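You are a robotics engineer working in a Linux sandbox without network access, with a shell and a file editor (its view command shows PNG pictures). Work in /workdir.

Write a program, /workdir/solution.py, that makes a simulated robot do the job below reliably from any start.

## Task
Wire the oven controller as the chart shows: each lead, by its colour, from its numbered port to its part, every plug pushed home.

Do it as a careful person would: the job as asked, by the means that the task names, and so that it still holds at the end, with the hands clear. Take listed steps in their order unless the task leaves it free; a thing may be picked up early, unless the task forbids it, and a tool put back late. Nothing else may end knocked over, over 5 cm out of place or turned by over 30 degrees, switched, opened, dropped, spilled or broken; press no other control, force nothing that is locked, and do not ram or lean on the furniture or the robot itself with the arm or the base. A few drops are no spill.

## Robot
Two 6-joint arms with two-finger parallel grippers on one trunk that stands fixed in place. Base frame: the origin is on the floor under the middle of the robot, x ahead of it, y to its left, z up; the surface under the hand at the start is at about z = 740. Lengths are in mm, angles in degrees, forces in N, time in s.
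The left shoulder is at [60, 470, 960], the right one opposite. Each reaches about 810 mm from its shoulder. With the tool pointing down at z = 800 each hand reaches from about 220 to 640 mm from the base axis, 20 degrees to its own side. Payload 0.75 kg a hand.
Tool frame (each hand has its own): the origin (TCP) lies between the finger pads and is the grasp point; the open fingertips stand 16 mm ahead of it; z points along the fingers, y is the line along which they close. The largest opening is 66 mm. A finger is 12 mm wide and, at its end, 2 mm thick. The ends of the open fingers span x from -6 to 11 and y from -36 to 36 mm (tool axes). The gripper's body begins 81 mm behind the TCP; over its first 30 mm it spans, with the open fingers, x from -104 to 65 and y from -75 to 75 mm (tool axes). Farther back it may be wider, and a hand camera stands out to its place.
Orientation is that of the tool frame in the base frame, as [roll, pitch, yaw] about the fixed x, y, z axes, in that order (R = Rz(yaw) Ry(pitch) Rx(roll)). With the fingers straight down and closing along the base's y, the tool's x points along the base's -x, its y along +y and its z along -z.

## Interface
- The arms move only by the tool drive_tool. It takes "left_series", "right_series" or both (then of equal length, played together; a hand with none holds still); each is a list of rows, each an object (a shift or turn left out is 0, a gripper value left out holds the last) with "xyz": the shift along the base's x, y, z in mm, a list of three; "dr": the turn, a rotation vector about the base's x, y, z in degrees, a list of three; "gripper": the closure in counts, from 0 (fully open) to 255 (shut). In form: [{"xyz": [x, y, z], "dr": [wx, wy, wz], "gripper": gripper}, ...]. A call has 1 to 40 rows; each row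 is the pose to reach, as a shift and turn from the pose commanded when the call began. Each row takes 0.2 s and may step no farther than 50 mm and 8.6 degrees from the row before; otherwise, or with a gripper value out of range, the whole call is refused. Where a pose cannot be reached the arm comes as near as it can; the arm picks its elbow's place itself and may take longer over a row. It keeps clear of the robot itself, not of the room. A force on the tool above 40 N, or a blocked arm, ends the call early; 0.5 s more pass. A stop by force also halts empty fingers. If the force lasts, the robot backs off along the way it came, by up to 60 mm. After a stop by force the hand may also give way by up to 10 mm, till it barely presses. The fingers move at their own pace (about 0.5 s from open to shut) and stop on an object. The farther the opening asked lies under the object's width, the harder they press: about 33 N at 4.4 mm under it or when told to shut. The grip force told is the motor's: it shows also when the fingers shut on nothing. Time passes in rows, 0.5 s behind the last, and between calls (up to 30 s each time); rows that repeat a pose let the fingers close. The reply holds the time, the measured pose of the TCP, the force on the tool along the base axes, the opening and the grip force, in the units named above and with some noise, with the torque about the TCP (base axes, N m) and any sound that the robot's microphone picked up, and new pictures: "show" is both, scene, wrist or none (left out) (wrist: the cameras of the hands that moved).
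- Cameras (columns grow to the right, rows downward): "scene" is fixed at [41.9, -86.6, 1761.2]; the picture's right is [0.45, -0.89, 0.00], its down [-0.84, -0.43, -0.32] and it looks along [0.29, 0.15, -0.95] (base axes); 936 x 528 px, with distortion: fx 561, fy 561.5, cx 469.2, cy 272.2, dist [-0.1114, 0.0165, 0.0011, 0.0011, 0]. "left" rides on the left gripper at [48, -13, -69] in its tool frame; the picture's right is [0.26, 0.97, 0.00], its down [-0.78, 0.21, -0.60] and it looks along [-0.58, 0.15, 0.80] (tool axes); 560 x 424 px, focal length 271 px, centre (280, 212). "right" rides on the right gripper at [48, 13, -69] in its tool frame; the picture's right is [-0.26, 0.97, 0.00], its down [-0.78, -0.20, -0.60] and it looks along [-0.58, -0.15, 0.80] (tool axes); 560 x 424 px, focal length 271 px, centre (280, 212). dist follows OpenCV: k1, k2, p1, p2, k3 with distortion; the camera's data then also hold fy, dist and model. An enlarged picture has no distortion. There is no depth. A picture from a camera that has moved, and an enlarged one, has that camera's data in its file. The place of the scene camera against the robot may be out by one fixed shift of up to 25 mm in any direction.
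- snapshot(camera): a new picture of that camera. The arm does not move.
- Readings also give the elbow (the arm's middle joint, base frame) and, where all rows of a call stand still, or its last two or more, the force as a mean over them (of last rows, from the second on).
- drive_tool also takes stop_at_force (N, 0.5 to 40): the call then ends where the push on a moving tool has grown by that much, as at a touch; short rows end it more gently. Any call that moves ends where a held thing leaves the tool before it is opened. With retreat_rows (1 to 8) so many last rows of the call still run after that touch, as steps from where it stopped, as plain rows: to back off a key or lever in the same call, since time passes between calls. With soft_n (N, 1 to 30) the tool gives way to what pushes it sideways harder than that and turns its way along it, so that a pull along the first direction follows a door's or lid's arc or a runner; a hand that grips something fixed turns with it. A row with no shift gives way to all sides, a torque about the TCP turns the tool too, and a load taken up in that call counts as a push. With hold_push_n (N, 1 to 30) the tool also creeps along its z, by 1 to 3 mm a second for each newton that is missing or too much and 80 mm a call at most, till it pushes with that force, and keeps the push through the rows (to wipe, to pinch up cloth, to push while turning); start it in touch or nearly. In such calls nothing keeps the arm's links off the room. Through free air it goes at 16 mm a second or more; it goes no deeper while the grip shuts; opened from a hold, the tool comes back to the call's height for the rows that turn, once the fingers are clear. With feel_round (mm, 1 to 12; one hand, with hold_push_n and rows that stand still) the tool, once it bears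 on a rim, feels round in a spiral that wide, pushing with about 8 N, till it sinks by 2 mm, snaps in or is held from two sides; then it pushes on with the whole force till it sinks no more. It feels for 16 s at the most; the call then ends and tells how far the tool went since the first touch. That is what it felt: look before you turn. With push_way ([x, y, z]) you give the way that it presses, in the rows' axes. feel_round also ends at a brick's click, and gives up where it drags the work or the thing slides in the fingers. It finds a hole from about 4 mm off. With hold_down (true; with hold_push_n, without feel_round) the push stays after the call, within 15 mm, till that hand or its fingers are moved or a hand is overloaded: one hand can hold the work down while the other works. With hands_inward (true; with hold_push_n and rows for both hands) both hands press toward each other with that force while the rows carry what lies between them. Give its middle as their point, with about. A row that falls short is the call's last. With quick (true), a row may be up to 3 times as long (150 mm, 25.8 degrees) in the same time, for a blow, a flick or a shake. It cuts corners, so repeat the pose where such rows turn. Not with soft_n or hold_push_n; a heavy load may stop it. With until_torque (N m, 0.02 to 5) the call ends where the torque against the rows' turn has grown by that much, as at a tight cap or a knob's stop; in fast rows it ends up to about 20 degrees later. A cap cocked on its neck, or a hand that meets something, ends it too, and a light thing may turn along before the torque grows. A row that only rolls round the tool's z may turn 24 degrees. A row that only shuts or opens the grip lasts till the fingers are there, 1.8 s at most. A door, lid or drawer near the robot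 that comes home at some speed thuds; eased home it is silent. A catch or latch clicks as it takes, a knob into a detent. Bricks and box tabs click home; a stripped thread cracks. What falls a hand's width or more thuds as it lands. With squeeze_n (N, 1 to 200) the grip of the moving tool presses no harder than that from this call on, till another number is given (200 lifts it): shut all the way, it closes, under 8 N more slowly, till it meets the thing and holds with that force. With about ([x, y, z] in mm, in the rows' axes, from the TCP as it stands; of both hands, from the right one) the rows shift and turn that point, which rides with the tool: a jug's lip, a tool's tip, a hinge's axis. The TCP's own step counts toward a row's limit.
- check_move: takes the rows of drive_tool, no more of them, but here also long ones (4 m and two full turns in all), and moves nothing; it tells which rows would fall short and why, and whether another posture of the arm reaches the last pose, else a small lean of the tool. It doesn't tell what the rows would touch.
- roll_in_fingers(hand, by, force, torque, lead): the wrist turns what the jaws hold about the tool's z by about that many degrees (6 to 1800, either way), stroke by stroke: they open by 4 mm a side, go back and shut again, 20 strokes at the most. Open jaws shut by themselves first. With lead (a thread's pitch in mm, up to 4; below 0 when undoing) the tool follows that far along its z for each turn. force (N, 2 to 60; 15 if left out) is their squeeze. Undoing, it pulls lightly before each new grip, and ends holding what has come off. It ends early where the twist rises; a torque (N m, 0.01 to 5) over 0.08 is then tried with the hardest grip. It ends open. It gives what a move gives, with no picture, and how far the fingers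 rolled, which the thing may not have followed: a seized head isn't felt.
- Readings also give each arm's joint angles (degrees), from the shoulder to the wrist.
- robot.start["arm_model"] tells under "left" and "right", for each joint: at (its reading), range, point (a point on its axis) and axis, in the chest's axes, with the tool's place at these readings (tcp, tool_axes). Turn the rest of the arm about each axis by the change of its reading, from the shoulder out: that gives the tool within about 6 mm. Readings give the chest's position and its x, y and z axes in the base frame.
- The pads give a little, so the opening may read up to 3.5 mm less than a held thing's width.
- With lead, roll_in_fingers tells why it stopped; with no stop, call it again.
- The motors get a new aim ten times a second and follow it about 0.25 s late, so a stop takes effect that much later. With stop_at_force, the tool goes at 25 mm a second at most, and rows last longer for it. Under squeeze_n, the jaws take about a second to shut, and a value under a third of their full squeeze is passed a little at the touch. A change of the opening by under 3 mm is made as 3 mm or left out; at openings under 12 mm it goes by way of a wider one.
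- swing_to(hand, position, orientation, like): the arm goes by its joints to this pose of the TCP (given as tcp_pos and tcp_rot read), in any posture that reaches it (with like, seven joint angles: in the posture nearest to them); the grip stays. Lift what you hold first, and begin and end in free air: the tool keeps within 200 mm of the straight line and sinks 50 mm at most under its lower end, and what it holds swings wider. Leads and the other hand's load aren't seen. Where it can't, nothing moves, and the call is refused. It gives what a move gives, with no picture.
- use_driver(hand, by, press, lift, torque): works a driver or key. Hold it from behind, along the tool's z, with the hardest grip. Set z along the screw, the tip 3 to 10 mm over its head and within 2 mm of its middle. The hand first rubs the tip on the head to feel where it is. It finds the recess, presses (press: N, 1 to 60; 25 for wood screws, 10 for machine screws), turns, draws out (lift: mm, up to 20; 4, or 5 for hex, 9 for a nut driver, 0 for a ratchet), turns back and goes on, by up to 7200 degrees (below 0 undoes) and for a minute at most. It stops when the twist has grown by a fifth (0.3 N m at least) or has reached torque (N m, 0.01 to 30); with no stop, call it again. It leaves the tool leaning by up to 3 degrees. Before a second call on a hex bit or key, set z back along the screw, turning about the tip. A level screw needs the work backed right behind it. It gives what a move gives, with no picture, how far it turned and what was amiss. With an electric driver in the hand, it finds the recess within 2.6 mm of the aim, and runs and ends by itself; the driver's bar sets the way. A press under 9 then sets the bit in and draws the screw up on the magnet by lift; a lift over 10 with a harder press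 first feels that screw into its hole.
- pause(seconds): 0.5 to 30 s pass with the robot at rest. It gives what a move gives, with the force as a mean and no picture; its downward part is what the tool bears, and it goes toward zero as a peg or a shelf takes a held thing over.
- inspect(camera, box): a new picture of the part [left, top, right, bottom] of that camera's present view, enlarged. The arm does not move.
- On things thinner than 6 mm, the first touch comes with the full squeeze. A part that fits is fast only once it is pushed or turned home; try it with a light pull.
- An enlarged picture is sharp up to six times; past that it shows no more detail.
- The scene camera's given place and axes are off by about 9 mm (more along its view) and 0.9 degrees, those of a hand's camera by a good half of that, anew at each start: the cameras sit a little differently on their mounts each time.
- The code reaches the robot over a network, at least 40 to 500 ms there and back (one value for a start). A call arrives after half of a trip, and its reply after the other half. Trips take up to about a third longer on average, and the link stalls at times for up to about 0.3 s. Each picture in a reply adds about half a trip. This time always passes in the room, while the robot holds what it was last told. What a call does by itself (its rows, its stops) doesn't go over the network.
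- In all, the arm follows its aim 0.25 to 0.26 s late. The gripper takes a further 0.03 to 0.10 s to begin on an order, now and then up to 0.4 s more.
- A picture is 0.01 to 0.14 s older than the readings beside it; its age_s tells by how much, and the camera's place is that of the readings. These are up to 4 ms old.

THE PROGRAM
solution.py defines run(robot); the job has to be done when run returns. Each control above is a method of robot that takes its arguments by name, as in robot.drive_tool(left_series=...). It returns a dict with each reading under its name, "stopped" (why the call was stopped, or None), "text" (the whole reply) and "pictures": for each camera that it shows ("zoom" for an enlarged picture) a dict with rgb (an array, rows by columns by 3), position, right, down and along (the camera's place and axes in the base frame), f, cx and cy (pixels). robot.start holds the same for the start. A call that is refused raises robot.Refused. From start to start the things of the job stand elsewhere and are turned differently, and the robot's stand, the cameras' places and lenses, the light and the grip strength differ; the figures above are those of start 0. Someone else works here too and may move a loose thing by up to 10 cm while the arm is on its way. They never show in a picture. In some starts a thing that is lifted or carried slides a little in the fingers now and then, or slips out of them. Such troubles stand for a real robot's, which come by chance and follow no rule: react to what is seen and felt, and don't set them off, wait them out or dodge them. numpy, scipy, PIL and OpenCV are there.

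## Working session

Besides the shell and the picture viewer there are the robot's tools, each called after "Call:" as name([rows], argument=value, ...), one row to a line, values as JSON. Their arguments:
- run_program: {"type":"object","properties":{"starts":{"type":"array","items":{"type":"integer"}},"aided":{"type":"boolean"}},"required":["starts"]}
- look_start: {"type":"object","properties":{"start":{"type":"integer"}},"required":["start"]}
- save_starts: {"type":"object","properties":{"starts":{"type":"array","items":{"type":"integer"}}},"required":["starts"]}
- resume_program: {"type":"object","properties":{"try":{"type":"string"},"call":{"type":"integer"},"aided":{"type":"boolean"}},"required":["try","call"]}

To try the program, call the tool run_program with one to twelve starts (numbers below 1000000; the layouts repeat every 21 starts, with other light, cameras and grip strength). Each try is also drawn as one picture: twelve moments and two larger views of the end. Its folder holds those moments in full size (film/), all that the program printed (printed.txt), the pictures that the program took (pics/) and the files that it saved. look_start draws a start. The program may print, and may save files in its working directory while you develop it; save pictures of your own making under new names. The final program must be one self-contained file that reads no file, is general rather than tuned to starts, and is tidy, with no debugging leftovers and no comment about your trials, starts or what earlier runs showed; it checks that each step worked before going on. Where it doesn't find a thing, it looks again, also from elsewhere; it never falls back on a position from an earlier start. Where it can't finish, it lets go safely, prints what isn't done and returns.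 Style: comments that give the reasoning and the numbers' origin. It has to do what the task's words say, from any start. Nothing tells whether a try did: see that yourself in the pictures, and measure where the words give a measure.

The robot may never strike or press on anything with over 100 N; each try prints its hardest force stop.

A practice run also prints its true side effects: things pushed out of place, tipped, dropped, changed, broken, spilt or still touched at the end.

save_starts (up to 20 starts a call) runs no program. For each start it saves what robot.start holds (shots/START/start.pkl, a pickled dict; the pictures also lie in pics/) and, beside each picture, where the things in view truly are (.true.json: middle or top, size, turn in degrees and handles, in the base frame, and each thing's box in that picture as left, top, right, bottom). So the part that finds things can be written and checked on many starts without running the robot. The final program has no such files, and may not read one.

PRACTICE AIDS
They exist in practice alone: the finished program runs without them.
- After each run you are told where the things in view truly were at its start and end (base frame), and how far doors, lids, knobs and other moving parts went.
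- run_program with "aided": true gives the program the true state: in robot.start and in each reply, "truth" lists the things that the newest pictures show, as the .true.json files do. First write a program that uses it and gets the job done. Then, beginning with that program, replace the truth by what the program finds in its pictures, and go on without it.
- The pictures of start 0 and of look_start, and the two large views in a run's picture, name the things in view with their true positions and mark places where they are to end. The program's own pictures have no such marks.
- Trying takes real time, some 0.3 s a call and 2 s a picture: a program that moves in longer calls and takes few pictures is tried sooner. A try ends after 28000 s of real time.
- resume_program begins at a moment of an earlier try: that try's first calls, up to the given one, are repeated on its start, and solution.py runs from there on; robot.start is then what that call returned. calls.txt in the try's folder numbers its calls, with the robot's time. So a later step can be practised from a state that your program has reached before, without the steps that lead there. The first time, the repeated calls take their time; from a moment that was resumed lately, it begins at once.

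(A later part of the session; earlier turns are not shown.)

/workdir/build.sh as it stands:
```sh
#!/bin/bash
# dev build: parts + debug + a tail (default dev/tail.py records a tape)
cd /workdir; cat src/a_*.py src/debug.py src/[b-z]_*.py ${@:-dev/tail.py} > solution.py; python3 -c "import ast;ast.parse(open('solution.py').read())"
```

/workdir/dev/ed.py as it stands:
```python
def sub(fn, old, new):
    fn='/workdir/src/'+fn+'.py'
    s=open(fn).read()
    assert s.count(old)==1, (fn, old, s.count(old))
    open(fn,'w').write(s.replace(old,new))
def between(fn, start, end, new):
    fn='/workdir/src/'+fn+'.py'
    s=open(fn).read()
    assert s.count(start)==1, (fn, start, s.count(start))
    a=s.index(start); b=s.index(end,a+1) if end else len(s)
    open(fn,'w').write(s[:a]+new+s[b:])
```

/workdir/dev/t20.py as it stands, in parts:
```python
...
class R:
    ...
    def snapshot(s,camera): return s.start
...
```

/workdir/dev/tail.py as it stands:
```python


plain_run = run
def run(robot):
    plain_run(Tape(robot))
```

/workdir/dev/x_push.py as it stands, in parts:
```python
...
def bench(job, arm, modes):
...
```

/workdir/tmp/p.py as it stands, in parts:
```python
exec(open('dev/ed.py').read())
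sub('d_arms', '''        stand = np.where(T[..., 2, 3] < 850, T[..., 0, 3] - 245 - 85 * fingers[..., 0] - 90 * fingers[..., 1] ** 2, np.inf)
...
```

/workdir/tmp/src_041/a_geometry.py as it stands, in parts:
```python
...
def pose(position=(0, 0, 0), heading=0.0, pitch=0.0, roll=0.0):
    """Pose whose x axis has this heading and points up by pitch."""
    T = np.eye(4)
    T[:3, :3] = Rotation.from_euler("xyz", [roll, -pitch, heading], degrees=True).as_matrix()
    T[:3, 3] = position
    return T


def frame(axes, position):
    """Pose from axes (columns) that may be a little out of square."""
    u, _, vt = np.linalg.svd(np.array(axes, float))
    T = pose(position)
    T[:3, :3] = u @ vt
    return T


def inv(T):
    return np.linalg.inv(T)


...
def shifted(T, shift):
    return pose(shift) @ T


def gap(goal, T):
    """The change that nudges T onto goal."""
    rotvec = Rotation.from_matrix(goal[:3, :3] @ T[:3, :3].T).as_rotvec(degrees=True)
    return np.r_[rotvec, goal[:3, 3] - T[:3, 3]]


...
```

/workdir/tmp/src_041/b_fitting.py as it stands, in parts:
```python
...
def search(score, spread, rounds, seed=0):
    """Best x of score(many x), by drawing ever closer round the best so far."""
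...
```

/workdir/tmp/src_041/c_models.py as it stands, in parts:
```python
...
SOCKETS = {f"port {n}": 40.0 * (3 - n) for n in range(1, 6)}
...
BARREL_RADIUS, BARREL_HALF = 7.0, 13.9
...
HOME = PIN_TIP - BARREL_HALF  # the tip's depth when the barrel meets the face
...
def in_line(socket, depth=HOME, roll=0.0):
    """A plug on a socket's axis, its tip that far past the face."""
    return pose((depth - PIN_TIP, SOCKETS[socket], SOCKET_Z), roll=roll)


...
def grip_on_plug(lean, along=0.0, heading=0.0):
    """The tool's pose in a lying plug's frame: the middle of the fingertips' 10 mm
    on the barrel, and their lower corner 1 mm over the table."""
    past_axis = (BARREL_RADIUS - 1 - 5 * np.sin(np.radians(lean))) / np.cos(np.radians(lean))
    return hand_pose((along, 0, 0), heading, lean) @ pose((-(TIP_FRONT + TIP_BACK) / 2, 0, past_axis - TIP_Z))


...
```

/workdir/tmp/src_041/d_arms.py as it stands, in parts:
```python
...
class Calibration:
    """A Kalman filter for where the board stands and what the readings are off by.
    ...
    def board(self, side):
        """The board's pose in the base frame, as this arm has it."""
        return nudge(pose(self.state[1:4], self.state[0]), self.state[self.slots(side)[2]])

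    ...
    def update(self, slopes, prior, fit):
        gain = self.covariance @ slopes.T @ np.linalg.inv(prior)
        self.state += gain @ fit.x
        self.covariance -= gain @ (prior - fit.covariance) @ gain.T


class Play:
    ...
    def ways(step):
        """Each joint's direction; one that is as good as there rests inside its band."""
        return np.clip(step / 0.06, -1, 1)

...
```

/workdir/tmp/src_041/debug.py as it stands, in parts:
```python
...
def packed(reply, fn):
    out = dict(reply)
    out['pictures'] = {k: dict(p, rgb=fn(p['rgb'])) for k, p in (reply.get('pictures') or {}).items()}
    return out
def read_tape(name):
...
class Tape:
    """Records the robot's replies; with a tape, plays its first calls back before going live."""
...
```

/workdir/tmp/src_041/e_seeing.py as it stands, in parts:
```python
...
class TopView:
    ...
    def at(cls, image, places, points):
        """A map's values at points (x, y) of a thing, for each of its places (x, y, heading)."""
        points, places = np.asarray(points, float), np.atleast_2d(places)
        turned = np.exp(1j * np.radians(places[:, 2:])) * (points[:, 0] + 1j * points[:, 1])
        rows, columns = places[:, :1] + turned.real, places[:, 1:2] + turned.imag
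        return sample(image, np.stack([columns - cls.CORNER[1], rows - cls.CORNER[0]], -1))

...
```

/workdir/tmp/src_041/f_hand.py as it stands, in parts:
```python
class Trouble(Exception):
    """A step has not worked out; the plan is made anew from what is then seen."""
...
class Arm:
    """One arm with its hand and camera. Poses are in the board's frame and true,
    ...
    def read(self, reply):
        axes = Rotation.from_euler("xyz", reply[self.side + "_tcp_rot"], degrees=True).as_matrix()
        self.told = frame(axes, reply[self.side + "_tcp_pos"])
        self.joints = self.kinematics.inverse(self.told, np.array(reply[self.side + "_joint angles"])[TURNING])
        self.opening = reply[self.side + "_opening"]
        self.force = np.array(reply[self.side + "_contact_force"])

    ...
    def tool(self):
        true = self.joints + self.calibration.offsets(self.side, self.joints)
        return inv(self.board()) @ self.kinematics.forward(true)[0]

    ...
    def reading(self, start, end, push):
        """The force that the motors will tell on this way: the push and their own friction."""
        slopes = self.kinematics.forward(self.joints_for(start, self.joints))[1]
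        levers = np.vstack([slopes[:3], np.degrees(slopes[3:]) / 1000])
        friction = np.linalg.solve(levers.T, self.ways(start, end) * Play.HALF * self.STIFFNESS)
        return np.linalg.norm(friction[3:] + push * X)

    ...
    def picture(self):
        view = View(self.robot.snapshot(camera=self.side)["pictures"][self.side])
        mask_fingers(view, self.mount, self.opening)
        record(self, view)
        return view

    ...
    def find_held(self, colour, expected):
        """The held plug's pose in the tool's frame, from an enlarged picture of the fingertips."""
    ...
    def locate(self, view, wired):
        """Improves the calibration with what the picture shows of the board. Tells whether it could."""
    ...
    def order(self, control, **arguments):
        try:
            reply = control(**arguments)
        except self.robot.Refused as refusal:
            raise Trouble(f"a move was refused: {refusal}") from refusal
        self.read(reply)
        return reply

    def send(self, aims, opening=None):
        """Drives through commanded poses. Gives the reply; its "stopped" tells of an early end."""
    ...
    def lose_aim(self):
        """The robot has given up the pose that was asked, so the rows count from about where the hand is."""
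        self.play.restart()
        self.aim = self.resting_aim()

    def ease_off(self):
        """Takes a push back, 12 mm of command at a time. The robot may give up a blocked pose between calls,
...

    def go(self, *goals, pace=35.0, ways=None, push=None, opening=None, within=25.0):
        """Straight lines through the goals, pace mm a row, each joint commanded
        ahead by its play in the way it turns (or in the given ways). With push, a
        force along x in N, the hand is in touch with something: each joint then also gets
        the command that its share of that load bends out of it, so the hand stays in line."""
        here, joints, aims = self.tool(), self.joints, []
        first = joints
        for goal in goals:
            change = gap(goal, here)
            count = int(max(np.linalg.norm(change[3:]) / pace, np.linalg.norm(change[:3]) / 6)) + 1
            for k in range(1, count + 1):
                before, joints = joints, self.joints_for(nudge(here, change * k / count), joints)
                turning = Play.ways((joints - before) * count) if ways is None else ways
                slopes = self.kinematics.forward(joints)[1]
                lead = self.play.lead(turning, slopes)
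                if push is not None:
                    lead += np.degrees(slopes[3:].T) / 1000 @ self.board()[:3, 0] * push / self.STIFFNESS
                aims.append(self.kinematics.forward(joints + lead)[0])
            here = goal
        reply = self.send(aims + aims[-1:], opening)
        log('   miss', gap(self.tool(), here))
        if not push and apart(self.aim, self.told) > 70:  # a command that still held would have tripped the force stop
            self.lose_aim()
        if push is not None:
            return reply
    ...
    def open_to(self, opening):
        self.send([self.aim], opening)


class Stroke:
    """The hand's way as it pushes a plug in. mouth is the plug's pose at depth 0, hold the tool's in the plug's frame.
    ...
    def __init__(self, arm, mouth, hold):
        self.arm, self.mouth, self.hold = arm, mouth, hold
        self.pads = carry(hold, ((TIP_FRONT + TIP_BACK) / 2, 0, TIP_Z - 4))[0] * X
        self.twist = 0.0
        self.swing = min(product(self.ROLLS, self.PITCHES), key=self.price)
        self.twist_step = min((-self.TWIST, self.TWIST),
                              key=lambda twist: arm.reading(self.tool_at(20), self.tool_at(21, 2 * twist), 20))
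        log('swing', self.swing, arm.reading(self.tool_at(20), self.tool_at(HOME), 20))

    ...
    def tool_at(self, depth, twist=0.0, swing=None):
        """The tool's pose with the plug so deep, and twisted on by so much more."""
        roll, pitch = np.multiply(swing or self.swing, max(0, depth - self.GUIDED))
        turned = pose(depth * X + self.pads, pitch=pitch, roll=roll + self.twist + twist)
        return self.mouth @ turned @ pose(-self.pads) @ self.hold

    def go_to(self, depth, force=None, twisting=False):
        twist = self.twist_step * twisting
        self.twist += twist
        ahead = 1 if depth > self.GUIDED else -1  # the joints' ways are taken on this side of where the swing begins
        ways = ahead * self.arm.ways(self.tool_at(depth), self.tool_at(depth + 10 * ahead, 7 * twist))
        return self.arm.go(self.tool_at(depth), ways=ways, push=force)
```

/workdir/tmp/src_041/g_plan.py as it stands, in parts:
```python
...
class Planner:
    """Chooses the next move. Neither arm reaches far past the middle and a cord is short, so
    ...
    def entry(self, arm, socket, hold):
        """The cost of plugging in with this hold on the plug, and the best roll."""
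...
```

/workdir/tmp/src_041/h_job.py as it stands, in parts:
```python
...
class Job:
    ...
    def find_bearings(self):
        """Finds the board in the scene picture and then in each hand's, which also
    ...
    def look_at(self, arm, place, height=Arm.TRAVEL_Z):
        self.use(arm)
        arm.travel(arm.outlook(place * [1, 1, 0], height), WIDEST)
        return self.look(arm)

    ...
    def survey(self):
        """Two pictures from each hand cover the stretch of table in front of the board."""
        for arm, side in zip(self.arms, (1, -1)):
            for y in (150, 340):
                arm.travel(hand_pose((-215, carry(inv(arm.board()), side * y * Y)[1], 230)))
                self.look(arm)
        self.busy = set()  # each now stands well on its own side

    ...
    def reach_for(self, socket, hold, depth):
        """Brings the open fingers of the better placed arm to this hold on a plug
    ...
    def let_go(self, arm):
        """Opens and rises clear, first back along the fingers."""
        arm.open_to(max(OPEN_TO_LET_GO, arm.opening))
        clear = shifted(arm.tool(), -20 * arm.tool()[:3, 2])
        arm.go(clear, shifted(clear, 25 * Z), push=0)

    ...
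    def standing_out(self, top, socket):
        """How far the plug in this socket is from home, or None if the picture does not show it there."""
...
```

View /workdir/tmp/m.png

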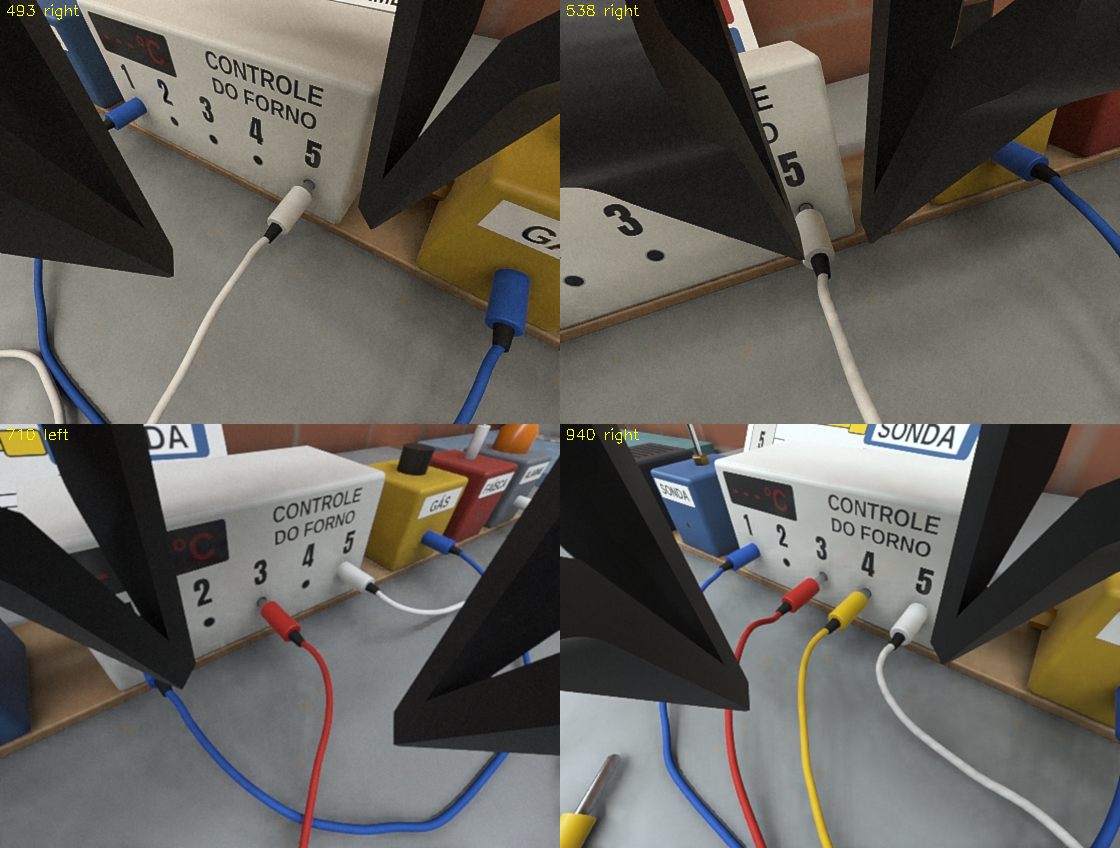

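```bash
cd /workdir; grep -l "hold_push_n\|soft_n" dev/*.py tmp/*.py 2>/dev/null | head; cat dev/grab.py; cat tmp/tail_r.py; grep -n "seat port 3 9.51" -A14 runs/041_start179/log.txt | cut -c1-200
```

```text
# replays a tape offline and saves the state at the start of the pushes that begin after these calls
import sys,pickle,os
sol,RUN,CALLS=sys.argv[1],sys.argv[2],list(map(int,sys.argv[3:]))
exec(open(sol).read()); LOGFILE[0]='/dev/null'
plain=Job.push
def hook(self,arm,*args):
    if NOW['call'] in CALLS:
        robot,arm.robot=arm.robot,None; fv,arm.first_view=arm.first_view,None
        pickle.dump((arm,args),open(f"tmp/push_{RUN}_{NOW['call']}.pkl",'wb')); print('saved',RUN,NOW['call'])
        arm.robot,arm.first_view=robot,fv
    if NOW['call']>=max(CALLS): os._exit(0)
    return plain(self,arm,*args)
Job.push=hook
plain_run(Tape(None,f'runs/{RUN}/tape.pkl',max(CALLS)+1))


def run(robot):
    tape = Tape(robot, '/workdir/runs/034_start154/tape.pkl', 529)
    old = Stroke.price, Stroke.bend
    Stroke.bend = lambda self, *a: 99 if NOW['call'] < 529 else old[1](self, *a)
    plain_run(tape)

plain_advance = Job.advance
def short_advance(self, *a):
    if NOW['call'] > 535: raise SystemExit
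    plain_advance(self, *a)
Job.advance = short_advance
run2 = run
def run(robot):
    with suppress(SystemExit): run2(robot)
1849:[710 1074s] seat port 3 9.51
1850-[711 1078s] send left 12 [-57.03  11.13  78.93] q [51. 41. 77. -9. 41. 60.] lag [ 0.26 -0.37  0.16 -1.02 -0.35  1.07] F [ 3.1 -3.5  5.3] 22.4 
1851-[711 1078s]    miss [-0.14  0.36 -0.14 -0.22  1.51  0.38]
1852-[712 1078s] picture left 271
1853-[712 1078s] locate left [-0.01  0.02 -0.04 -0.46 -0.22  0.27] 35 0.71 True 8
1854-[713 1080s] send left 2 [-59.05   3.96  50.74] q [ 52.  45.  76. -11.  38.  62.] lag [ 0.2  -0.24 -1.08 -0.7  -0.32  0.78] F [-10.1  12.1   4.1] 22.4 
1855-[713 1080s]    miss [ 0.29  0.03 -0.01 -2.25  1.12 -0.64]
1856-[713 1080s] swing (0, 0.42) 19.6
1857-[714 1081s] send left 2 [-54.71   2.88  49.76] q [ 52.  46.  75. -11.  38.  62.] lag [-0.18 -0.37 -1.14 -0.09  0.41  0.19] F [-11.7  14.5   2.8] 22.4 
1858-[714 1081s]    miss [ 0.11 -0.2  -0.07 -0.9   0.04 -1.62]
1859-[715 1082s] send left 2 [-51.59   3.68  46.47] q [ 52.  47.  74. -11.  39.  61.] lag [-0.01 -0.61 -0.62 -0.71 -0.01  0.59] F [-11.3  14.5   3.7] 22.4 
1860-[715 1082s]    miss [ 0.2   0.35  0.05 -2.69  0.85 -4.91]
1861-[716 1084s] send left 2 [-45.64   3.42  48.88] q [ 52.  46.  74. -14.  37.  64.] lag [ 0.16 -0.61 -0.36 -0.81 -0.01  0.67] F [-1.3  2.1  3.6] 22.4 
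1862-[716 1084s]    miss [-0.09  0.18  0.2  -0.4   0.59 -2.48]
1863-[717 1085s] send left 1 [-46.44   2.82  48.48] q [ 52.  46.  74. -14.  37.  64.] lag [ 0.07 -0.64 -0.39 -0.8   0.05  0.66] F [-1.1  1.9  3.3] 6.6 
```

```bash
cd /workdir; sed -i 's/^plain_run(Tape(None/plain_run(globals().get("Slippery",Tape)(None/' dev/grab.py; (timeout 560 python3 dev/grab.py tmp/sol_041.py 041_start179 682 713 918 943 > tmp/g1.txt 2>&1 &  timeout 560 python3 dev/grab.py tmp/sol_041.py 041_start175 465 496 > tmp/g2.txt 2>&1; wait); tail -n 6 tmp/g1.txt tmp/g2.txt
```

```text
==> tmp/g1.txt <==

==> tmp/g2.txt <==
```

```bash
cd /workdir; pkill -f grab.py; cat > dev/bench.py <<'EOF'


import re
def bench_job(robot, wired):
    first = packed(read_tape(f'/workdir/runs/{FROM}/tape00.pkl')[0][2], lambda b: cv2.imdecode(b, 1))
    t = Tape(robot)
    start = dict(first); start.update({k: v for k, v in t.start.items() if k != 'pictures'}); start['pictures'] = {}
    for cam in ('scene', 'left', 'right'):
        r = t.snapshot(camera=cam); start['pictures'][cam] = r['pictures'][cam]
        start.update({k: v for k, v in r.items() if k != 'pictures'})
    t.start = start
    job = Job(t)
    for arm in job.arms: arm.first_posture = first[arm.side + '_joint angles']
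    # start from the usual places
    for arm, side in zip(job.arms, (1, -1)):
        T = frame(Rotation.from_euler('xyz', first[arm.side + '_tcp_rot'], degrees=True).as_matrix(), first[arm.side + '_tcp_pos'])
        arm.send([shifted(arm.aim, 60 * Z), shifted(T, (0, side * 100, 0))] )
    job.find_bearings()
    job.chart = {"blue": ("port 1", "GAS"), "green": ("port 2", "FONTE"), "red": ("port 3", "FAISCA"), "yellow": ("port 4", "SONDA"), "white": ("port 5", "ALARME")}
    job.wired.update({s: c for c, ss in job.chart.items() for s in ss if s in wired})
    job.survey()
    job.planner = Planner(job.arms, job.table, job.chart, job.wired)
    return job

def seat(job, socket, arm):
    for aside, height in ((0, 105), (45, 105), (-45, 105), (0, 150)):
        s = job.standing_out(job.look_at(arm, np.array([-55, SOCKETS[socket] + aside, 0]), height), socket)
        if s is not None: return s

def take(job, socket, arm, standing, lean=25):
    """grips the barrel and draws the plug out to depth ~0; gives mouth, held"""
    other = job.arms[arm is job.arms[0]]
    job.presses.clear(); job.presses[socket, other] = 99
    hold, depth = Planner.hold((lean, 0)), HOME - standing
    _, mouth = job.reach_for(socket, hold, depth)
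    arm.open_to(0)
    for pull in range(0, 45, 4):
        arm.go(shifted(mouth, (depth - 8) * X) @ hold, push=-pull)
        depth = (inv(mouth) @ arm.tool() @ inv(hold))[0, 3]
        if depth < 10: break
    arm.go(shifted(mouth, -18 * X) @ hold, push=0)
    held = inv(arm.find_held(job.wired[socket], inv(hold)))
    mouth = in_line(socket, 0, job.planner.entry(arm, socket, held)[1])
    arm.go(shifted(mouth, -16 * X) @ held)
    arm.locate(arm.picture(), {k: v for k, v in job.wired.items() if k != socket})
    return mouth, held

def restick(job, socket, arm, standing):
    mouth, held = take(job, socket, arm, standing)
    st = Stroke(arm, mouth, held); st.swing = (0, 0)
    for d in (-11, -6, -2): st.go_to(d)
    force = 0
    while st.depth() < 17 and force < 12:
        before = st.depth(); st.go_to(before + 3, force); force = max(0, force + 1.2 * (before + 3 - st.depth()))
    job.let_go(arm)
    return seat(job, socket, arm)

def why(r):
    m = re.search(r'limit at (\d+) N', r['text'])
    return ('SNAP ' if 'snap' in (r.get('heard') or '') else '') + (f'STOP{m[1]}' if m else 'BLOCKED' if r['stopped'] and 'blocked' in r['stopped'] else r['stopped'] or '')
EOF
cat > dev/x_b1.py <<'EOF'
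FROM = '041_start179'
def sleeve(job, socket, arm, standing):
    other = job.arms[arm is job.arms[0]]
    job.presses.clear(); job.presses[socket, other] = 99
    hold = grip_on_plug(18, -BARREL_HALF - 5)
    _, mouth = job.reach_for(socket, hold, HOME - standing - 14)
    st = Stroke(arm, mouth, hold); st.swing = (0, 0)
    for short in (11, 6, 2): st.go_to(HOME - standing - short)
    return st
def show(st, r, *more):
    arm = st.arm; dev = gap(arm.tool(), st.tool_at(st.depth()))
    print('  ', *more, f'd{st.depth():.1f}', dev[[4, 5, 1, 2]].round(1), arm.force.round(), arm.opening, why(r))
def builtin(st, push, soft, rows=10):
    arm = st.arm
    kw = dict(hold_push_n=push, push_way=arm.board()[:3, 0].tolist())
    if soft: kw['soft_n'] = soft
    r = arm.order(arm.robot.drive_tool, **{arm.side + '_series': [{}] * rows}, **kw)
    show(st, r, push, soft)
    return r
def run(robot):
    job = bench_job(robot, ('port 1', 'GAS', 'port 5', 'ALARME', 'port 3'))
    socket = 'port 3'; left, right = job.arms
    for arm, opening, soft in ((left, 5.5, None), (left, 5.5, 1), (left, 8.5, None), (left, 8.5, 1)):
        s = seat(job, socket, arm)
        if s < 7: s = restick(job, socket, arm, s)
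        print(arm.side, opening, soft, 'standing', round(s, 1))
        st = sleeve(job, socket, arm, s)
        arm.open_to(opening)
        for push in (5, 12, 18, 24, 30):
            r = builtin(st, push, soft)
            if why(r): break
        print('    ', r['text'].split('\n')[-1][:300])
        arm.lose_aim(); job.let_go(arm)
    print('end', seat(job, socket, left))
EOF
./build.sh dev/bench.py dev/x_b1.py
```

```text
(no output)
```

Call:
resume_program(try="041_start179", call=710)

```text
start 179: the program crashed; ended at 1079 s after 4 calls; force stops 0; side effects: none; picture: runs/042_start179/film.png
truly, at the start (base frame, mm): red lead middle [323.0, 230.0, 743.0]; red plug middle [423.0, 314.0, 747.0], turned -62.0 degrees; red plug middle [449.0, 269.0, 747.0], turned -62.0 degrees; white lead middle [312.0, 176.0, 745.0]; white plug middle [440.0, 145.0, 747.0], turned -114.0 degrees; white plug middle [421.0, 99.0, 747.0], turned -110.0 degrees; blue lead middle [324.0, 9.0, 743.0]; blue plug middle [447.0, -34.0, 747.0], turned -121.0 degrees; blue plug middle [421.0, -78.0, 747.0], turned -121.0 degrees; yellow lead middle [301.0, -144.0, 743.0]; yellow plug middle [430.0, -172.0, 747.0], turned -113.0 degrees; yellow plug middle [410.0, -219.0, 747.0], turned -113.0 degrees; green lead middle [314.0, -292.0, 743.0]; green plug middle [444.0, -301.0, 747.0], turned -105.0 degrees; green plug middle [431.0, -351.0, 747.0], turned -105.0 degrees; wiring chart middle [748.0, 154.0, 873.0], turned -102.0 degrees
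truly, at the end (base frame, mm): red lead middle [305.0, 67.0, 750.0]; red plug middle [481.0, 20.0, 780.0], turned -91.0 degrees; red plug middle [296.0, -51.0, 747.0], turned -150.0 degrees; white lead middle [418.0, -212.0, 768.0]; white plug middle [491.0, -375.0, 780.0], turned -90.0 degrees; white plug middle [491.0, -60.0, 780.0], turned -89.0 degrees; blue lead middle [379.0, -39.0, 755.0]; blue plug middle [491.0, 100.0, 780.0], turned -90.0 degrees; blue plug middle [491.0, -175.0, 780.0], turned -90.0 degrees; yellow lead middle [283.0, -395.0, 743.0]; yellow plug middle [386.0, -427.0, 747.0], turned -122.0 degrees; yellow plug middle [402.0, -497.0, 747.0], turned -131.0 degrees; green lead middle [264.0, -567.0, 743.0]; green plug middle [390.0, -545.0, 747.0], turned -90.0 degrees; green plug middle [392.0, -592.0, 747.0], turned -90.0 degrees; wiring chart middle [748.0, 154.0, 873.0], turned -102.0 degrees
Traceback (most recent call last):
  File "solution.py", line 2229, in run
    job = bench_job(robot, ('port 1', 'GAS', 'port 5', 'ALARME', 'port 3'))
  File "solution.py", line 2165, in bench_job
    arm.send([shifted(arm.aim, 60 * Z), shifted(T, (0, side * 100, 0))] )
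    ~~~~~~~~^^^^^^^^^^^^^^^^^^^^^^^^^^^^^^^^^^^^^^^^^^^^^^^^^^^^^^^^^^^^^
  File "solution.py", line 1165, in send
    log('send', self.side, len(rows), self.tool()[:3, 3], 'q', self.joints.round(), 'lag', self.kinematics.inverse(self.aim, self.joints) - self.joints, 'F', self.force, self.opening, reply['stopped'] or '', *[l for l in reply['text'].split('\n') if 'heard' in l])
                                      ~~~~~~~~~^^
  File "solution.py", line 1058, in tool
    true = self.joints + self.calibration.offsets(self.side, self.joints)
                         ^^^^^^^^^^^^^^^^^^^^^^^^
AttributeError: 'NoneType' object has no attribute 'offsets'
```

```bash
cd /workdir; python3 - <<'EOF'
s=open('dev/bench.py').read()
s=s.replace("arm.first_posture = first[arm.side + '_joint angles']","arm.first_posture = first[arm.side + '_joint angles']; arm.calibration = Calibration((500, 20, 740), 0)")
open('dev/bench.py','w').write(s)
EOF
./build.sh dev/bench.py dev/x_b1.py
```

```text
(no output)
```

Call:
resume_program(try="041_start179", call=710)

```text
start 179: the program ran to its end; ended at 1185 s after 68 calls; force stops 4, the hardest at 40 N; side effects: none; picture: runs/043_start179/film.png
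truly, at the start (base frame, mm): red lead middle [323.0, 230.0, 743.0]; red plug middle [423.0, 314.0, 747.0], turned -62.0 degrees; red plug middle [449.0, 269.0, 747.0], turned -62.0 degrees; white lead middle [312.0, 176.0, 745.0]; white plug middle [440.0, 145.0, 747.0], turned -114.0 degrees; white plug middle [421.0, 99.0, 747.0], turned -110.0 degrees; blue lead middle [324.0, 9.0, 743.0]; blue plug middle [447.0, -34.0, 747.0], turned -121.0 degrees; blue plug middle [421.0, -78.0, 747.0], turned -121.0 degrees; yellow lead middle [301.0, -144.0, 743.0]; yellow plug middle [430.0, -172.0, 747.0], turned -113.0 degrees; yellow plug middle [410.0, -219.0, 747.0], turned -113.0 degrees; green lead middle [314.0, -292.0, 743.0]; green plug middle [444.0, -301.0, 747.0], turned -105.0 degrees; green plug middle [431.0, -351.0, 747.0], turned -105.0 degrees; wiring chart middle [748.0, 154.0, 873.0], turned -102.0 degrees
truly, at the end (base frame, mm): red lead middle [305.0, 67.0, 750.0]; red plug middle [481.0, 20.0, 780.0], turned -90.0 degrees; red plug middle [296.0, -51.0, 747.0], turned -151.0 degrees; white lead middle [418.0, -212.0, 768.0]; white plug middle [491.0, -375.0, 780.0], turned -90.0 degrees; white plug middle [491.0, -60.0, 780.0], turned -89.0 degrees; blue lead middle [379.0, -39.0, 755.0]; blue plug middle [491.0, 100.0, 780.0], turned -90.0 degrees; blue plug middle [491.0, -175.0, 780.0], turned -90.0 degrees; yellow lead middle [283.0, -395.0, 743.0]; yellow plug middle [386.0, -427.0, 747.0], turned -122.0 degrees; yellow plug middle [402.0, -497.0, 747.0], turned -131.0 degrees; green lead middle [264.0, -567.0, 743.0]; green plug middle [390.0, -545.0, 747.0], turned -90.0 degrees; green plug middle [392.0, -592.0, 747.0], turned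 -90.0 degrees; wiring chart middle [748.0, 154.0, 873.0], turned -102.0 degrees
left 5.5 None standing 9.4
   5 None d18.7 [-0.6 -0.7  1.  -0. ] [-1.  1.  3.] 6.8 STOP40
     stopped in row 10 (left hand): the force on the tool passed its limit at 40 N (the readings are from after the stop); the commanded pose is now the measured one
left 5.5 1 standing 10.2
   5 1 d16.9 [-1.1  0.9  1.3 -0.5] [-27.  24.   7.] 6.2 
   12 1 d16.9 [-1.1  0.9  2.1 -0.8] [ 2. -1.  5.] 6.2 STOP40
     stopped in row 6 (left hand): the force on the tool passed its limit at 40 N (the readings are from after the stop); the commanded pose is now the measured one
left 8.5 None standing 10.5
   5 None d17.5 [-2.3  0.1  1.  -0. ] [-20.  18.   8.] 9.6 
   12 None d17.3 [-1.8 -0.6  1.4 -0.1] [-4.  6.  1.] 9.0 STOP40
     stopped in row 10 (left hand): the force on the tool passed its limit at 40 N (the readings are from after the stop); the commanded pose is now the measured one
left 8.5 1 standing 9.6
   5 1 d17.5 [-2.2 -2.3  1.1 -0.5] [-26.  22.   9.] 9.2 
   12 1 d17.4 [-2.2 -2.5  1.8 -0.7] [-1.  1.  3.] 9.0 STOP40
     stopped in row 7 (left hand): the force on the tool passed its limit at 40 N (the readings are from after the stop); the commanded pose is now the measured one
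end 9.805148706271504
```

```bash
cd /workdir; python3 - <<'EOF'
exec(open('dev/ed.py').read())
sub('f_hand', "lead += np.degrees(slopes[3:].T) / 1000 @ self.board()[:3, 0] * push / self.STIFFNESS", "lead += np.degrees(slopes[3:].T) / 1000 @ self.board()[:3, :3] @ (push * X + aside) / self.STIFFNESS")
sub('f_hand', "push=None, opening=None, within=25.0):", "push=None, aside=0.0, opening=None, within=25.0):")
sub('f_hand', "        self.twist = 0.0\n", "        self.twist, self.aside = 0.0, np.zeros(3)\n")
sub('f_hand', "ways=ways, push=force)", "ways=ways, push=force, aside=self.aside)")
s=open('dev/bench.py').read()
s+='''
def sleeve(job, socket, arm, standing, swing=None):
    other = job.arms[arm is job.arms[0]]
    job.presses.clear(); job.presses[socket, other] = 99
    hold = grip_on_plug(18, -BARREL_HALF - 5)
    _, mouth = job.reach_for(socket, hold, HOME - standing - 14)
    st = Stroke(arm, mouth, hold)
    if swing: st.swing = swing
    for short in (11, 6, 2): st.go_to(HOME - standing - short)
    return st
def drive(st, gain, step=3, top=40, tail=4, zref=False, twist=True):
    arm, force, twisting, rows = st.arm, 0.0, False, []
    ref = (arm.tool() - st.tool_at(st.depth()))[:3, 3] * Z * zref
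    for _ in range(30):
        before = st.depth()
        r = st.go_to(before + step, force, twisting)
        depth = st.depth(); dev = (arm.tool() - st.tool_at(depth))[:3, 3] * (0, 1, 1) - ref
        if depth > 15: rows.append(f"{force:.0f}N a{st.aside[1]:.0f},{st.aside[2]:.0f} d{depth:.1f} y{dev[1]:.1f} z{dev[2]:.1f} t{st.twist:.0f} {why(r)}".strip())
        if why(r) or force >= top or depth > st.END: break
        force = np.clip(force + 1.2 * (before + step - depth), 0, top)
        st.aside -= gain * dev
        twisting = twist and 15 < depth < before + 1.5 and force > 12
    print('   ', ' | '.join(rows[-tail:]))
    if not r['stopped']: arm.ease_off()
    return r
'''
open('dev/bench.py','w').write(s)
EOF
cat > dev/x_b2.py <<'EOF'
FROM = '041_start179'
def run(robot):
    job = bench_job(robot, ('port 1', 'GAS', 'port 5', 'ALARME', 'port 3'))
    socket = 'port 3'; left, right = job.arms
    for arm, gain, zref in ((left, 1.5, True), (left, 1.5, False), (right, 1.5, True), (right, 1.5, False), (left, 3, True), (right, 3, True)):
        s = seat(job, socket, arm)
        if s < 7: s = restick(job, socket, arm, s)
        print(arm.side, gain, zref, 'standing', round(s, 1))
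        st = sleeve(job, socket, arm, s)
        arm.open_to(5.5)
        drive(st, gain, zref=zref, tail=12)
        job.let_go(arm)
    print('end', seat(job, socket, left))
EOF
./build.sh dev/bench.py dev/x_b2.py
```

```text
(no output)
```

Call:
resume_program(try="041_start179", call=710)

```text
start 179: the program crashed; ended at 1272 s after 141 calls; force stops 20, the hardest at 40 N; side effects: none; picture: runs/044_start179/film.png
truly, at the start (base frame, mm): red lead middle [323.0, 230.0, 743.0]; red plug middle [423.0, 314.0, 747.0], turned -62.0 degrees; red plug middle [449.0, 269.0, 747.0], turned -62.0 degrees; white lead middle [312.0, 176.0, 745.0]; white plug middle [440.0, 145.0, 747.0], turned -114.0 degrees; white plug middle [421.0, 99.0, 747.0], turned -110.0 degrees; blue lead middle [324.0, 9.0, 743.0]; blue plug middle [447.0, -34.0, 747.0], turned -121.0 degrees; blue plug middle [421.0, -78.0, 747.0], turned -121.0 degrees; yellow lead middle [301.0, -144.0, 743.0]; yellow plug middle [430.0, -172.0, 747.0], turned -113.0 degrees; yellow plug middle [410.0, -219.0, 747.0], turned -113.0 degrees; green lead middle [314.0, -292.0, 743.0]; green plug middle [444.0, -301.0, 747.0], turned -105.0 degrees; green plug middle [431.0, -351.0, 747.0], turned -105.0 degrees; wiring chart middle [748.0, 154.0, 873.0], turned -102.0 degrees
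truly, at the end (base frame, mm): red lead middle [312.0, 71.0, 751.0]; red plug middle [483.0, 20.0, 780.0], turned -90.0 degrees; red plug middle [297.0, -54.0, 747.0], turned -157.0 degrees; white lead middle [418.0, -212.0, 768.0]; white plug middle [491.0, -375.0, 780.0], turned -90.0 degrees; white plug middle [491.0, -60.0, 780.0], turned -89.0 degrees; blue lead middle [378.0, -39.0, 755.0]; blue plug middle [491.0, 100.0, 780.0], turned -90.0 degrees; blue plug middle [491.0, -175.0, 780.0], turned -90.0 degrees; yellow lead middle [283.0, -395.0, 743.0]; yellow plug middle [386.0, -427.0, 747.0], turned -122.0 degrees; yellow plug middle [402.0, -497.0, 747.0], turned -131.0 degrees; green lead middle [264.0, -567.0, 743.0]; green plug middle [390.0, -545.0, 747.0], turned -90.0 degrees; green plug middle [392.0, -592.0, 747.0], turned -90.0 degrees; wiring chart middle [748.0, 154.0, 873.0], turned -102.0 degrees
left 1.5 True standing 9.4
    7N a1,1 d16.4 y-0.2 z-0.2 t0 | 10N a1,1 d17.4 y-0.4 z0.1 t0 | 13N a1,1 d18.4 y-1.8 z-1.3 t-2 | 15N a4,3 d18.5 y-1.7 z-1.6 t-3 | 19N a7,5 d18.5 y-1.5 z-1.5 t-4 | 22N a9,7 d18.6 y-1.8 z-1.5 t-6 | 26N a11,10 d19.0 y-2.0 z-1.5 t-8 | 29N a14,12 d19.7 y-2.3 z-1.4 t-9 | 31N a18,14 d19.9 y-2.3 z-1.9 t-10 | 35N a21,17 d19.8 y-1.2 z-2.0 t-12 | 38N a23,20 d19.8 y-1.1 z-1.9 t-14 | 40N a25,23 d20.2 y-1.6 z-2.5 t-15
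left 1.5 False standing 7.1
    0N a0,0 d19.5 y-0.1 z-3.9 t0 | 4N a0,6 d19.6 y-0.3 z-3.8 t0 | 7N a1,12 d20.0 y-0.9 z-3.4 t0 | 10N a2,17 d20.2 y-1.0 z-3.0 t0 | 14N a3,21 d21.3 y-1.6 z-4.2 t-2 | 16N a6,27 d21.9 y-2.1 z-5.3 t-3 | 19N a9,35 d21.3 y-1.8 z-5.0 t-4 BLOCKED
right 1.5 True standing 11.8
    10N a-5,5 d15.1 y0.6 z-1.6 t0 | 13N a-6,7 d17.1 y1.8 z-0.9 t2 | 14N a-9,8 d21.1 y0.5 z-0.1 t2 | 13N a-9,9 d22.6 y0.4 z-0.3 t2 | 15N a-10,9 d24.3 y1.8 z-0.7 t3 | 17N a-13,10 d26.7 y1.1 z-0.2 t3 SNAP
Traceback (most recent call last):
  File "solution.py", line 2240, in run
    if s < 7: s = restick(job, socket, arm, s)
                  ~~~~~~~^^^^^^^^^^^^^^^^^^^^^
  File "solution.py", line 2197, in restick
    mouth, held = take(job, socket, arm, standing)
                  ~~~~^^^^^^^^^^^^^^^^^^^^^^^^^^^^
  File "solution.py", line 2192, in take
    arm.go(shifted(mouth, -16 * X) @ held)
    ~~~~~~^^^^^^^^^^^^^^^^^^^^^^^^^^^^^^^^
  File "solution.py", line 1223, in go
    raise HeldBack(f"the {self.side} hand was held back")
<run_path>.HeldBack: the right hand was held back
```

```bash
cd /workdir
python3 - <<'EOF'
s=open('dev/bench.py').read()
a=s.index("    for pull in range(0, 45, 4):"); b=s.index("    arm.go(shifted(mouth, -18 * X) @ hold, push=0)")
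s=s[:a]+'''    at = lambda d, t: mouth @ pose(d * X, roll=t) @ hold
    way = min((-1.5, 1.5), key=lambda t: arm.reading(at(depth, 0), at(depth - 1, 2 * t), -20))
    for k, pull in enumerate(range(0, 42, 3)):
        r = arm.go(at(depth - 3, k * way), push=-pull, ways=arm.ways(at(depth, k * way), at(depth - 5, (k + 7) * way)))
        depth = (inv(mouth) @ arm.tool() @ inv(hold))[0, 3]
        if depth < 12: break
    else: raise Trouble('no pull')
    arm.ease_off()
    arm.go(at(-10, k * way), push=0)
'''+s[b:]
s+='''
def wiggle(st, push, amp, twist, angles=(0, 90, 45, 135), step=3):
    arm, force, rows = st.arm, 0.0, []
    sweep = iter([amp * r * np.array([0, np.cos(np.radians(a)), np.sin(np.radians(a))]) for a in angles for r in (0.5, 1, 0.5, 0, -0.5, -1, -0.5, 0)])
    stuck = False
    for _ in range(60):
        before = st.depth()
        if stuck and force >= push:
            st.aside = next(sweep, None)
            if st.aside is None: st.aside = 0 * X; break
        if abs(st.twist) > 12 and st.twist * st.twist_step > 0: st.twist_step *= 0.0
        r = st.go_to(before + step, force, twist and stuck)
        depth = st.depth()
        if depth > 15 and (force >= push or depth > 21 or why(r)): rows.append(f"{force:.0f}:{st.aside[1]:.0f},{st.aside[2]:.0f}>{depth:.1f} {why(r)}".strip())
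        if why(r) or depth > st.END: break
        force = np.clip(force + 1.2 * (before + step - depth), 0, push)
        stuck = 15 < depth < before + 1.0 and force > 12
    print('   ', st.swing, ' '.join(rows))
    if not r['stopped']: arm.ease_off()
    return r
'''
open('dev/bench.py','w').write(s)
EOF
cat > dev/x_b2.py <<'EOF'
FROM = '041_start179'
def run(robot):
    job = bench_job(robot, ('port 1', 'GAS', 'port 5', 'ALARME', 'port 3'))
    socket = 'port 3'; left, right = job.arms
    for arm, push, amp, twist in ((left, 20, 12, False), (right, 20, 12, False), (left, 20, 12, True), (right, 20, 12, True), (left, 26, 12, False), (right, 26, 12, False)):
        s = seat(job, socket, arm)
        if s < 7: s = restick(job, socket, left, s)
        print(arm.side, push, amp, twist, 'standing', round(s, 1))
        st = sleeve(job, socket, arm, s)
        arm.open_to(5.5)
        wiggle(st, push, amp, twist)
        job.let_go(arm)
    print('end', seat(job, socket, left))
EOF
./build.sh dev/bench.py dev/x_b2.py
```

```text
(no output)
```

Call:
resume_program(try="041_start179", call=710)

```text
start 179: the program crashed; ended at 1385 s after 221 calls; force stops 0; side effects: octl red lead a is still touched; picture: runs/045_start179/film.png
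truly, at the start (base frame, mm): red lead middle [323.0, 230.0, 743.0]; red plug middle [423.0, 314.0, 747.0], turned -62.0 degrees; red plug middle [449.0, 269.0, 747.0], turned -62.0 degrees; white lead middle [312.0, 176.0, 745.0]; white plug middle [440.0, 145.0, 747.0], turned -114.0 degrees; white plug middle [421.0, 99.0, 747.0], turned -110.0 degrees; blue lead middle [324.0, 9.0, 743.0]; blue plug middle [447.0, -34.0, 747.0], turned -121.0 degrees; blue plug middle [421.0, -78.0, 747.0], turned -121.0 degrees; yellow lead middle [301.0, -144.0, 743.0]; yellow plug middle [430.0, -172.0, 747.0], turned -113.0 degrees; yellow plug middle [410.0, -219.0, 747.0], turned -113.0 degrees; green lead middle [314.0, -292.0, 743.0]; green plug middle [444.0, -301.0, 747.0], turned -105.0 degrees; green plug middle [431.0, -351.0, 747.0], turned -105.0 degrees; wiring chart middle [748.0, 154.0, 873.0], turned -102.0 degrees
truly, at the end (base frame, mm): red lead middle [312.0, 65.0, 750.0]; red plug middle [490.0, 20.0, 780.0], turned -91.0 degrees; red plug middle [296.0, -53.0, 747.0], turned -156.0 degrees; white lead middle [418.0, -212.0, 768.0]; white plug middle [491.0, -60.0, 780.0], turned -89.0 degrees; blue lead middle [379.0, -38.0, 754.0]; blue plug middle [491.0, 100.0, 780.0], turned -90.0 degrees; blue plug middle [491.0, -175.0, 780.0], turned -90.0 degrees; yellow lead middle [283.0, -395.0, 743.0]; yellow plug middle [386.0, -427.0, 747.0], turned -122.0 degrees; yellow plug middle [402.0, -497.0, 747.0], turned -131.0 degrees; green lead middle [264.0, -567.0, 743.0]; green plug middle [390.0, -545.0, 747.0], turned -90.0 degrees; green plug middle [392.0, -592.0, 747.0], turned -90.0 degrees; wiring chart middle [748.0, 154.0, 873.0], turned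 -102.0 degrees
left 20 12 False standing 9.5
    (0, 0.42) 20:6,0>19.3 20:12,0>19.4 20:6,0>19.4 20:0,0>19.4 20:-6,-0>19.6 20:-12,-0>19.7 20:-6,-0>19.7 20:0,0>19.8 20:0,6>19.8 20:0,12>20.9 20:0,12>20.9 20:0,6>22.1 20:0,6>22.2 20:0,0>23.8 20:0,0>27.0 20:0,0>29.1 SNAP
right 20 12 False standing 11.0
    (0, 0.42) 20:6,0>19.3 20:6,0>20.2 20:12,0>20.3 20:6,0>20.3 20:0,0>20.4 20:-6,-0>21.9 20:-6,-0>22.2 20:-12,-0>22.3 20:-6,-0>22.3 20:0,0>22.7 20:0,6>24.0 20:0,6>25.3 20:0,6>25.6 20:0,12>25.7 20:0,6>25.9 20:0,0>26.2 20:-0,-6>26.7 SNAP
left 20 12 True standing 12.4
    (0, 0.42) 20:6,0>16.0 20:12,0>15.9 20:6,0>16.5 20:0,0>16.8 20:-6,-0>17.1 20:-12,-0>17.2 20:-6,-0>17.2 20:0,0>17.3 20:0,6>22.6 17:0,6>24.1 19:0,6>25.2 20:0,6>27.0 SNAP
Traceback (most recent call last):
  File "solution.py", line 2265, in run
    if s < 7: s = restick(job, socket, left, s)
                  ~~~~~~~^^^^^^^^^^^^^^^^^^^^^^
  File "solution.py", line 2202, in restick
    mouth, held = take(job, socket, arm, standing)
                  ~~~~^^^^^^^^^^^^^^^^^^^^^^^^^^^^
  File "solution.py", line 2191, in take
    else: raise Trouble('no pull')
          ^^^^^^^^^^^^^^^^^^^^^^^^
<run_path>.Trouble: no pull
```

```bash
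cd /workdir; python3 - <<'EOF'
s=open('dev/bench.py').read()
a=s.index("    at = lambda d, t:"); b=s.index("def restick")
s=s[:a]+'''    return redraw(job, socket, arm, mouth, hold)

STAR = [r * np.array([0, np.cos(np.radians(a)), np.sin(np.radians(a))]) for a in (90, 0, 45, 135) for r in (0.5, 1, 0.5, 0, -0.5, -1, -0.5, 0)]
def redraw(job, socket, arm, mouth, hold):
    depth = (inv(mouth) @ arm.tool() @ inv(hold))[0, 3] - (inv(mouth) @ mouth)[0, 3]
    roll0 = np.degrees(np.arctan2(*(inv(mouth) @ arm.tool() @ inv(hold))[[2, 1], 1]))
    at = lambda d, t: mouth @ pose(d * X, roll=t) @ hold
    way = min((-1.5, 1.5), key=lambda t: arm.reading(at(depth, 0), at(depth - 1, 2 * t), -20))
    pull, k, tw = 0, 0, roll0
    for n in range(70):
        before = depth
        r = arm.go(at(depth - 3, tw), push=-pull, aside=12 * STAR[k % 32] * (k > 0), ways=arm.ways(at(depth, tw), at(depth - 5, tw + 7 * way)))
        depth = (inv(mouth) @ arm.tool() @ inv(hold))[0, 3]
        if depth < 12: break
        if depth > before - 1:
            if pull < 18 + 5 * (k // 16): pull += 3.6
            else: k += 1
            if abs(tw - roll0) < 9: tw += way
    else: raise Trouble('no pull')
    arm.ease_off()
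    arm.go(at(-10, tw), push=0)
    arm.go(shifted(mouth, -18 * X) @ hold, push=0)
    held = inv(arm.find_held(job.wired[socket], inv(hold)))
    mouth = in_line(socket, 0, job.planner.entry(arm, socket, held)[1])
    arm.go(shifted(mouth, -16 * X) @ held)
    arm.locate(arm.picture(), {k: v for k, v in job.wired.items() if k != socket})
    return mouth, held

'''+s[b:]
s=s.replace("angles=(0, 90, 45, 135)","angles=(90, 0, 45, 135)")
open('dev/bench.py','w').write(s)
EOF
cat > dev/x_b3.py <<'EOF'
FROM = '041_start179'
def run(robot):
    job = bench_job(robot, ('port 1', 'GAS', 'port 5', 'ALARME', 'port 3'))
    socket = 'port 3'; left, right = job.arms
    for arm in (left, right):
        mouth, held = take(job, socket, arm, seat(job, socket, arm))
        for k, (push, amp, twist) in enumerate(((20, 12, False), (20, 12, True)) * 3):
            if k: mouth, held = redraw(job, socket, arm, mouth, held)
            print(arm.side, push, amp, twist, inv(held)[:3, 3].round(1), end='')
            st = Stroke(arm, mouth, held)
            for d in (-11, -6, -2): st.go_to(d)
            wiggle(st, push, amp, twist)
        job.let_go(arm)
    print('end', seat(job, socket, left))
EOF
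./build.sh dev/bench.py dev/x_b3.py
```

```text
(no output)
```

Call:
resume_program(try="041_start179", call=710)

```text
start 179: the program crashed; ended at 1259 s after 146 calls; force stops 7, the hardest at 40 N; side effects: octl red lead a is still touched; picture: runs/046_start179/film.png
truly, at the start (base frame, mm): red lead middle [323.0, 230.0, 743.0]; red plug middle [423.0, 314.0, 747.0], turned -62.0 degrees; red plug middle [449.0, 269.0, 747.0], turned -62.0 degrees; white lead middle [312.0, 176.0, 745.0]; white plug middle [440.0, 145.0, 747.0], turned -114.0 degrees; white plug middle [421.0, 99.0, 747.0], turned -110.0 degrees; blue lead middle [324.0, 9.0, 743.0]; blue plug middle [447.0, -34.0, 747.0], turned -121.0 degrees; blue plug middle [421.0, -78.0, 747.0], turned -121.0 degrees; yellow lead middle [301.0, -144.0, 743.0]; yellow plug middle [430.0, -172.0, 747.0], turned -113.0 degrees; yellow plug middle [410.0, -219.0, 747.0], turned -113.0 degrees; green lead middle [314.0, -292.0, 743.0]; green plug middle [444.0, -301.0, 747.0], turned -105.0 degrees; green plug middle [431.0, -351.0, 747.0], turned -105.0 degrees; wiring chart middle [748.0, 154.0, 873.0], turned -102.0 degrees
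truly, at the end (base frame, mm): red lead middle [286.0, 68.0, 749.0]; red plug middle [441.0, 26.0, 777.0], turned -80.0 degrees; red plug middle [296.0, -52.0, 747.0], turned -156.0 degrees; white lead middle [418.0, -212.0, 768.0]; white plug middle [491.0, -375.0, 780.0], turned -90.0 degrees; white plug middle [491.0, -60.0, 780.0], turned -89.0 degrees; blue lead middle [378.0, -39.0, 755.0]; yellow lead middle [283.0, -395.0, 743.0]; yellow plug middle [386.0, -427.0, 747.0], turned -122.0 degrees; yellow plug middle [402.0, -497.0, 747.0], turned -131.0 degrees; green lead middle [264.0, -567.0, 743.0]; green plug middle [390.0, -545.0, 747.0], turned -90.0 degrees; green plug middle [392.0, -592.0, 747.0], turned -90.0 degrees; wiring chart middle [748.0, 154.0, 873.0], turned -102.0 degrees
left 20 12 False [-1.6  0.1 12.5]    (0, 0.42) 20:0,6>21.3 20:0,12>23.6 20:0,12>24.8 20:0,12>26.0 20:0,12>28.3 20:0,12>30.9 20:0,12>32.9 SNAP
Traceback (most recent call last):
  File "solution.py", line 2278, in run
    if k: mouth, held = redraw(job, socket, arm, mouth, held)
                        ~~~~~~^^^^^^^^^^^^^^^^^^^^^^^^^^^^^^^
  File "solution.py", line 2207, in redraw
    held = inv(arm.find_held(job.wired[socket], inv(hold)))
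               ~~~~~~~~~~~~~^^^^^^^^^^^^^^^^^^^^^^^^^^^^^^
  File "solution.py", line 1116, in find_held
    raise Trouble(f"the {colour} plug does not sit well in the fingers")
<run_path>.Trouble: the red plug does not sit well in the fingers
```

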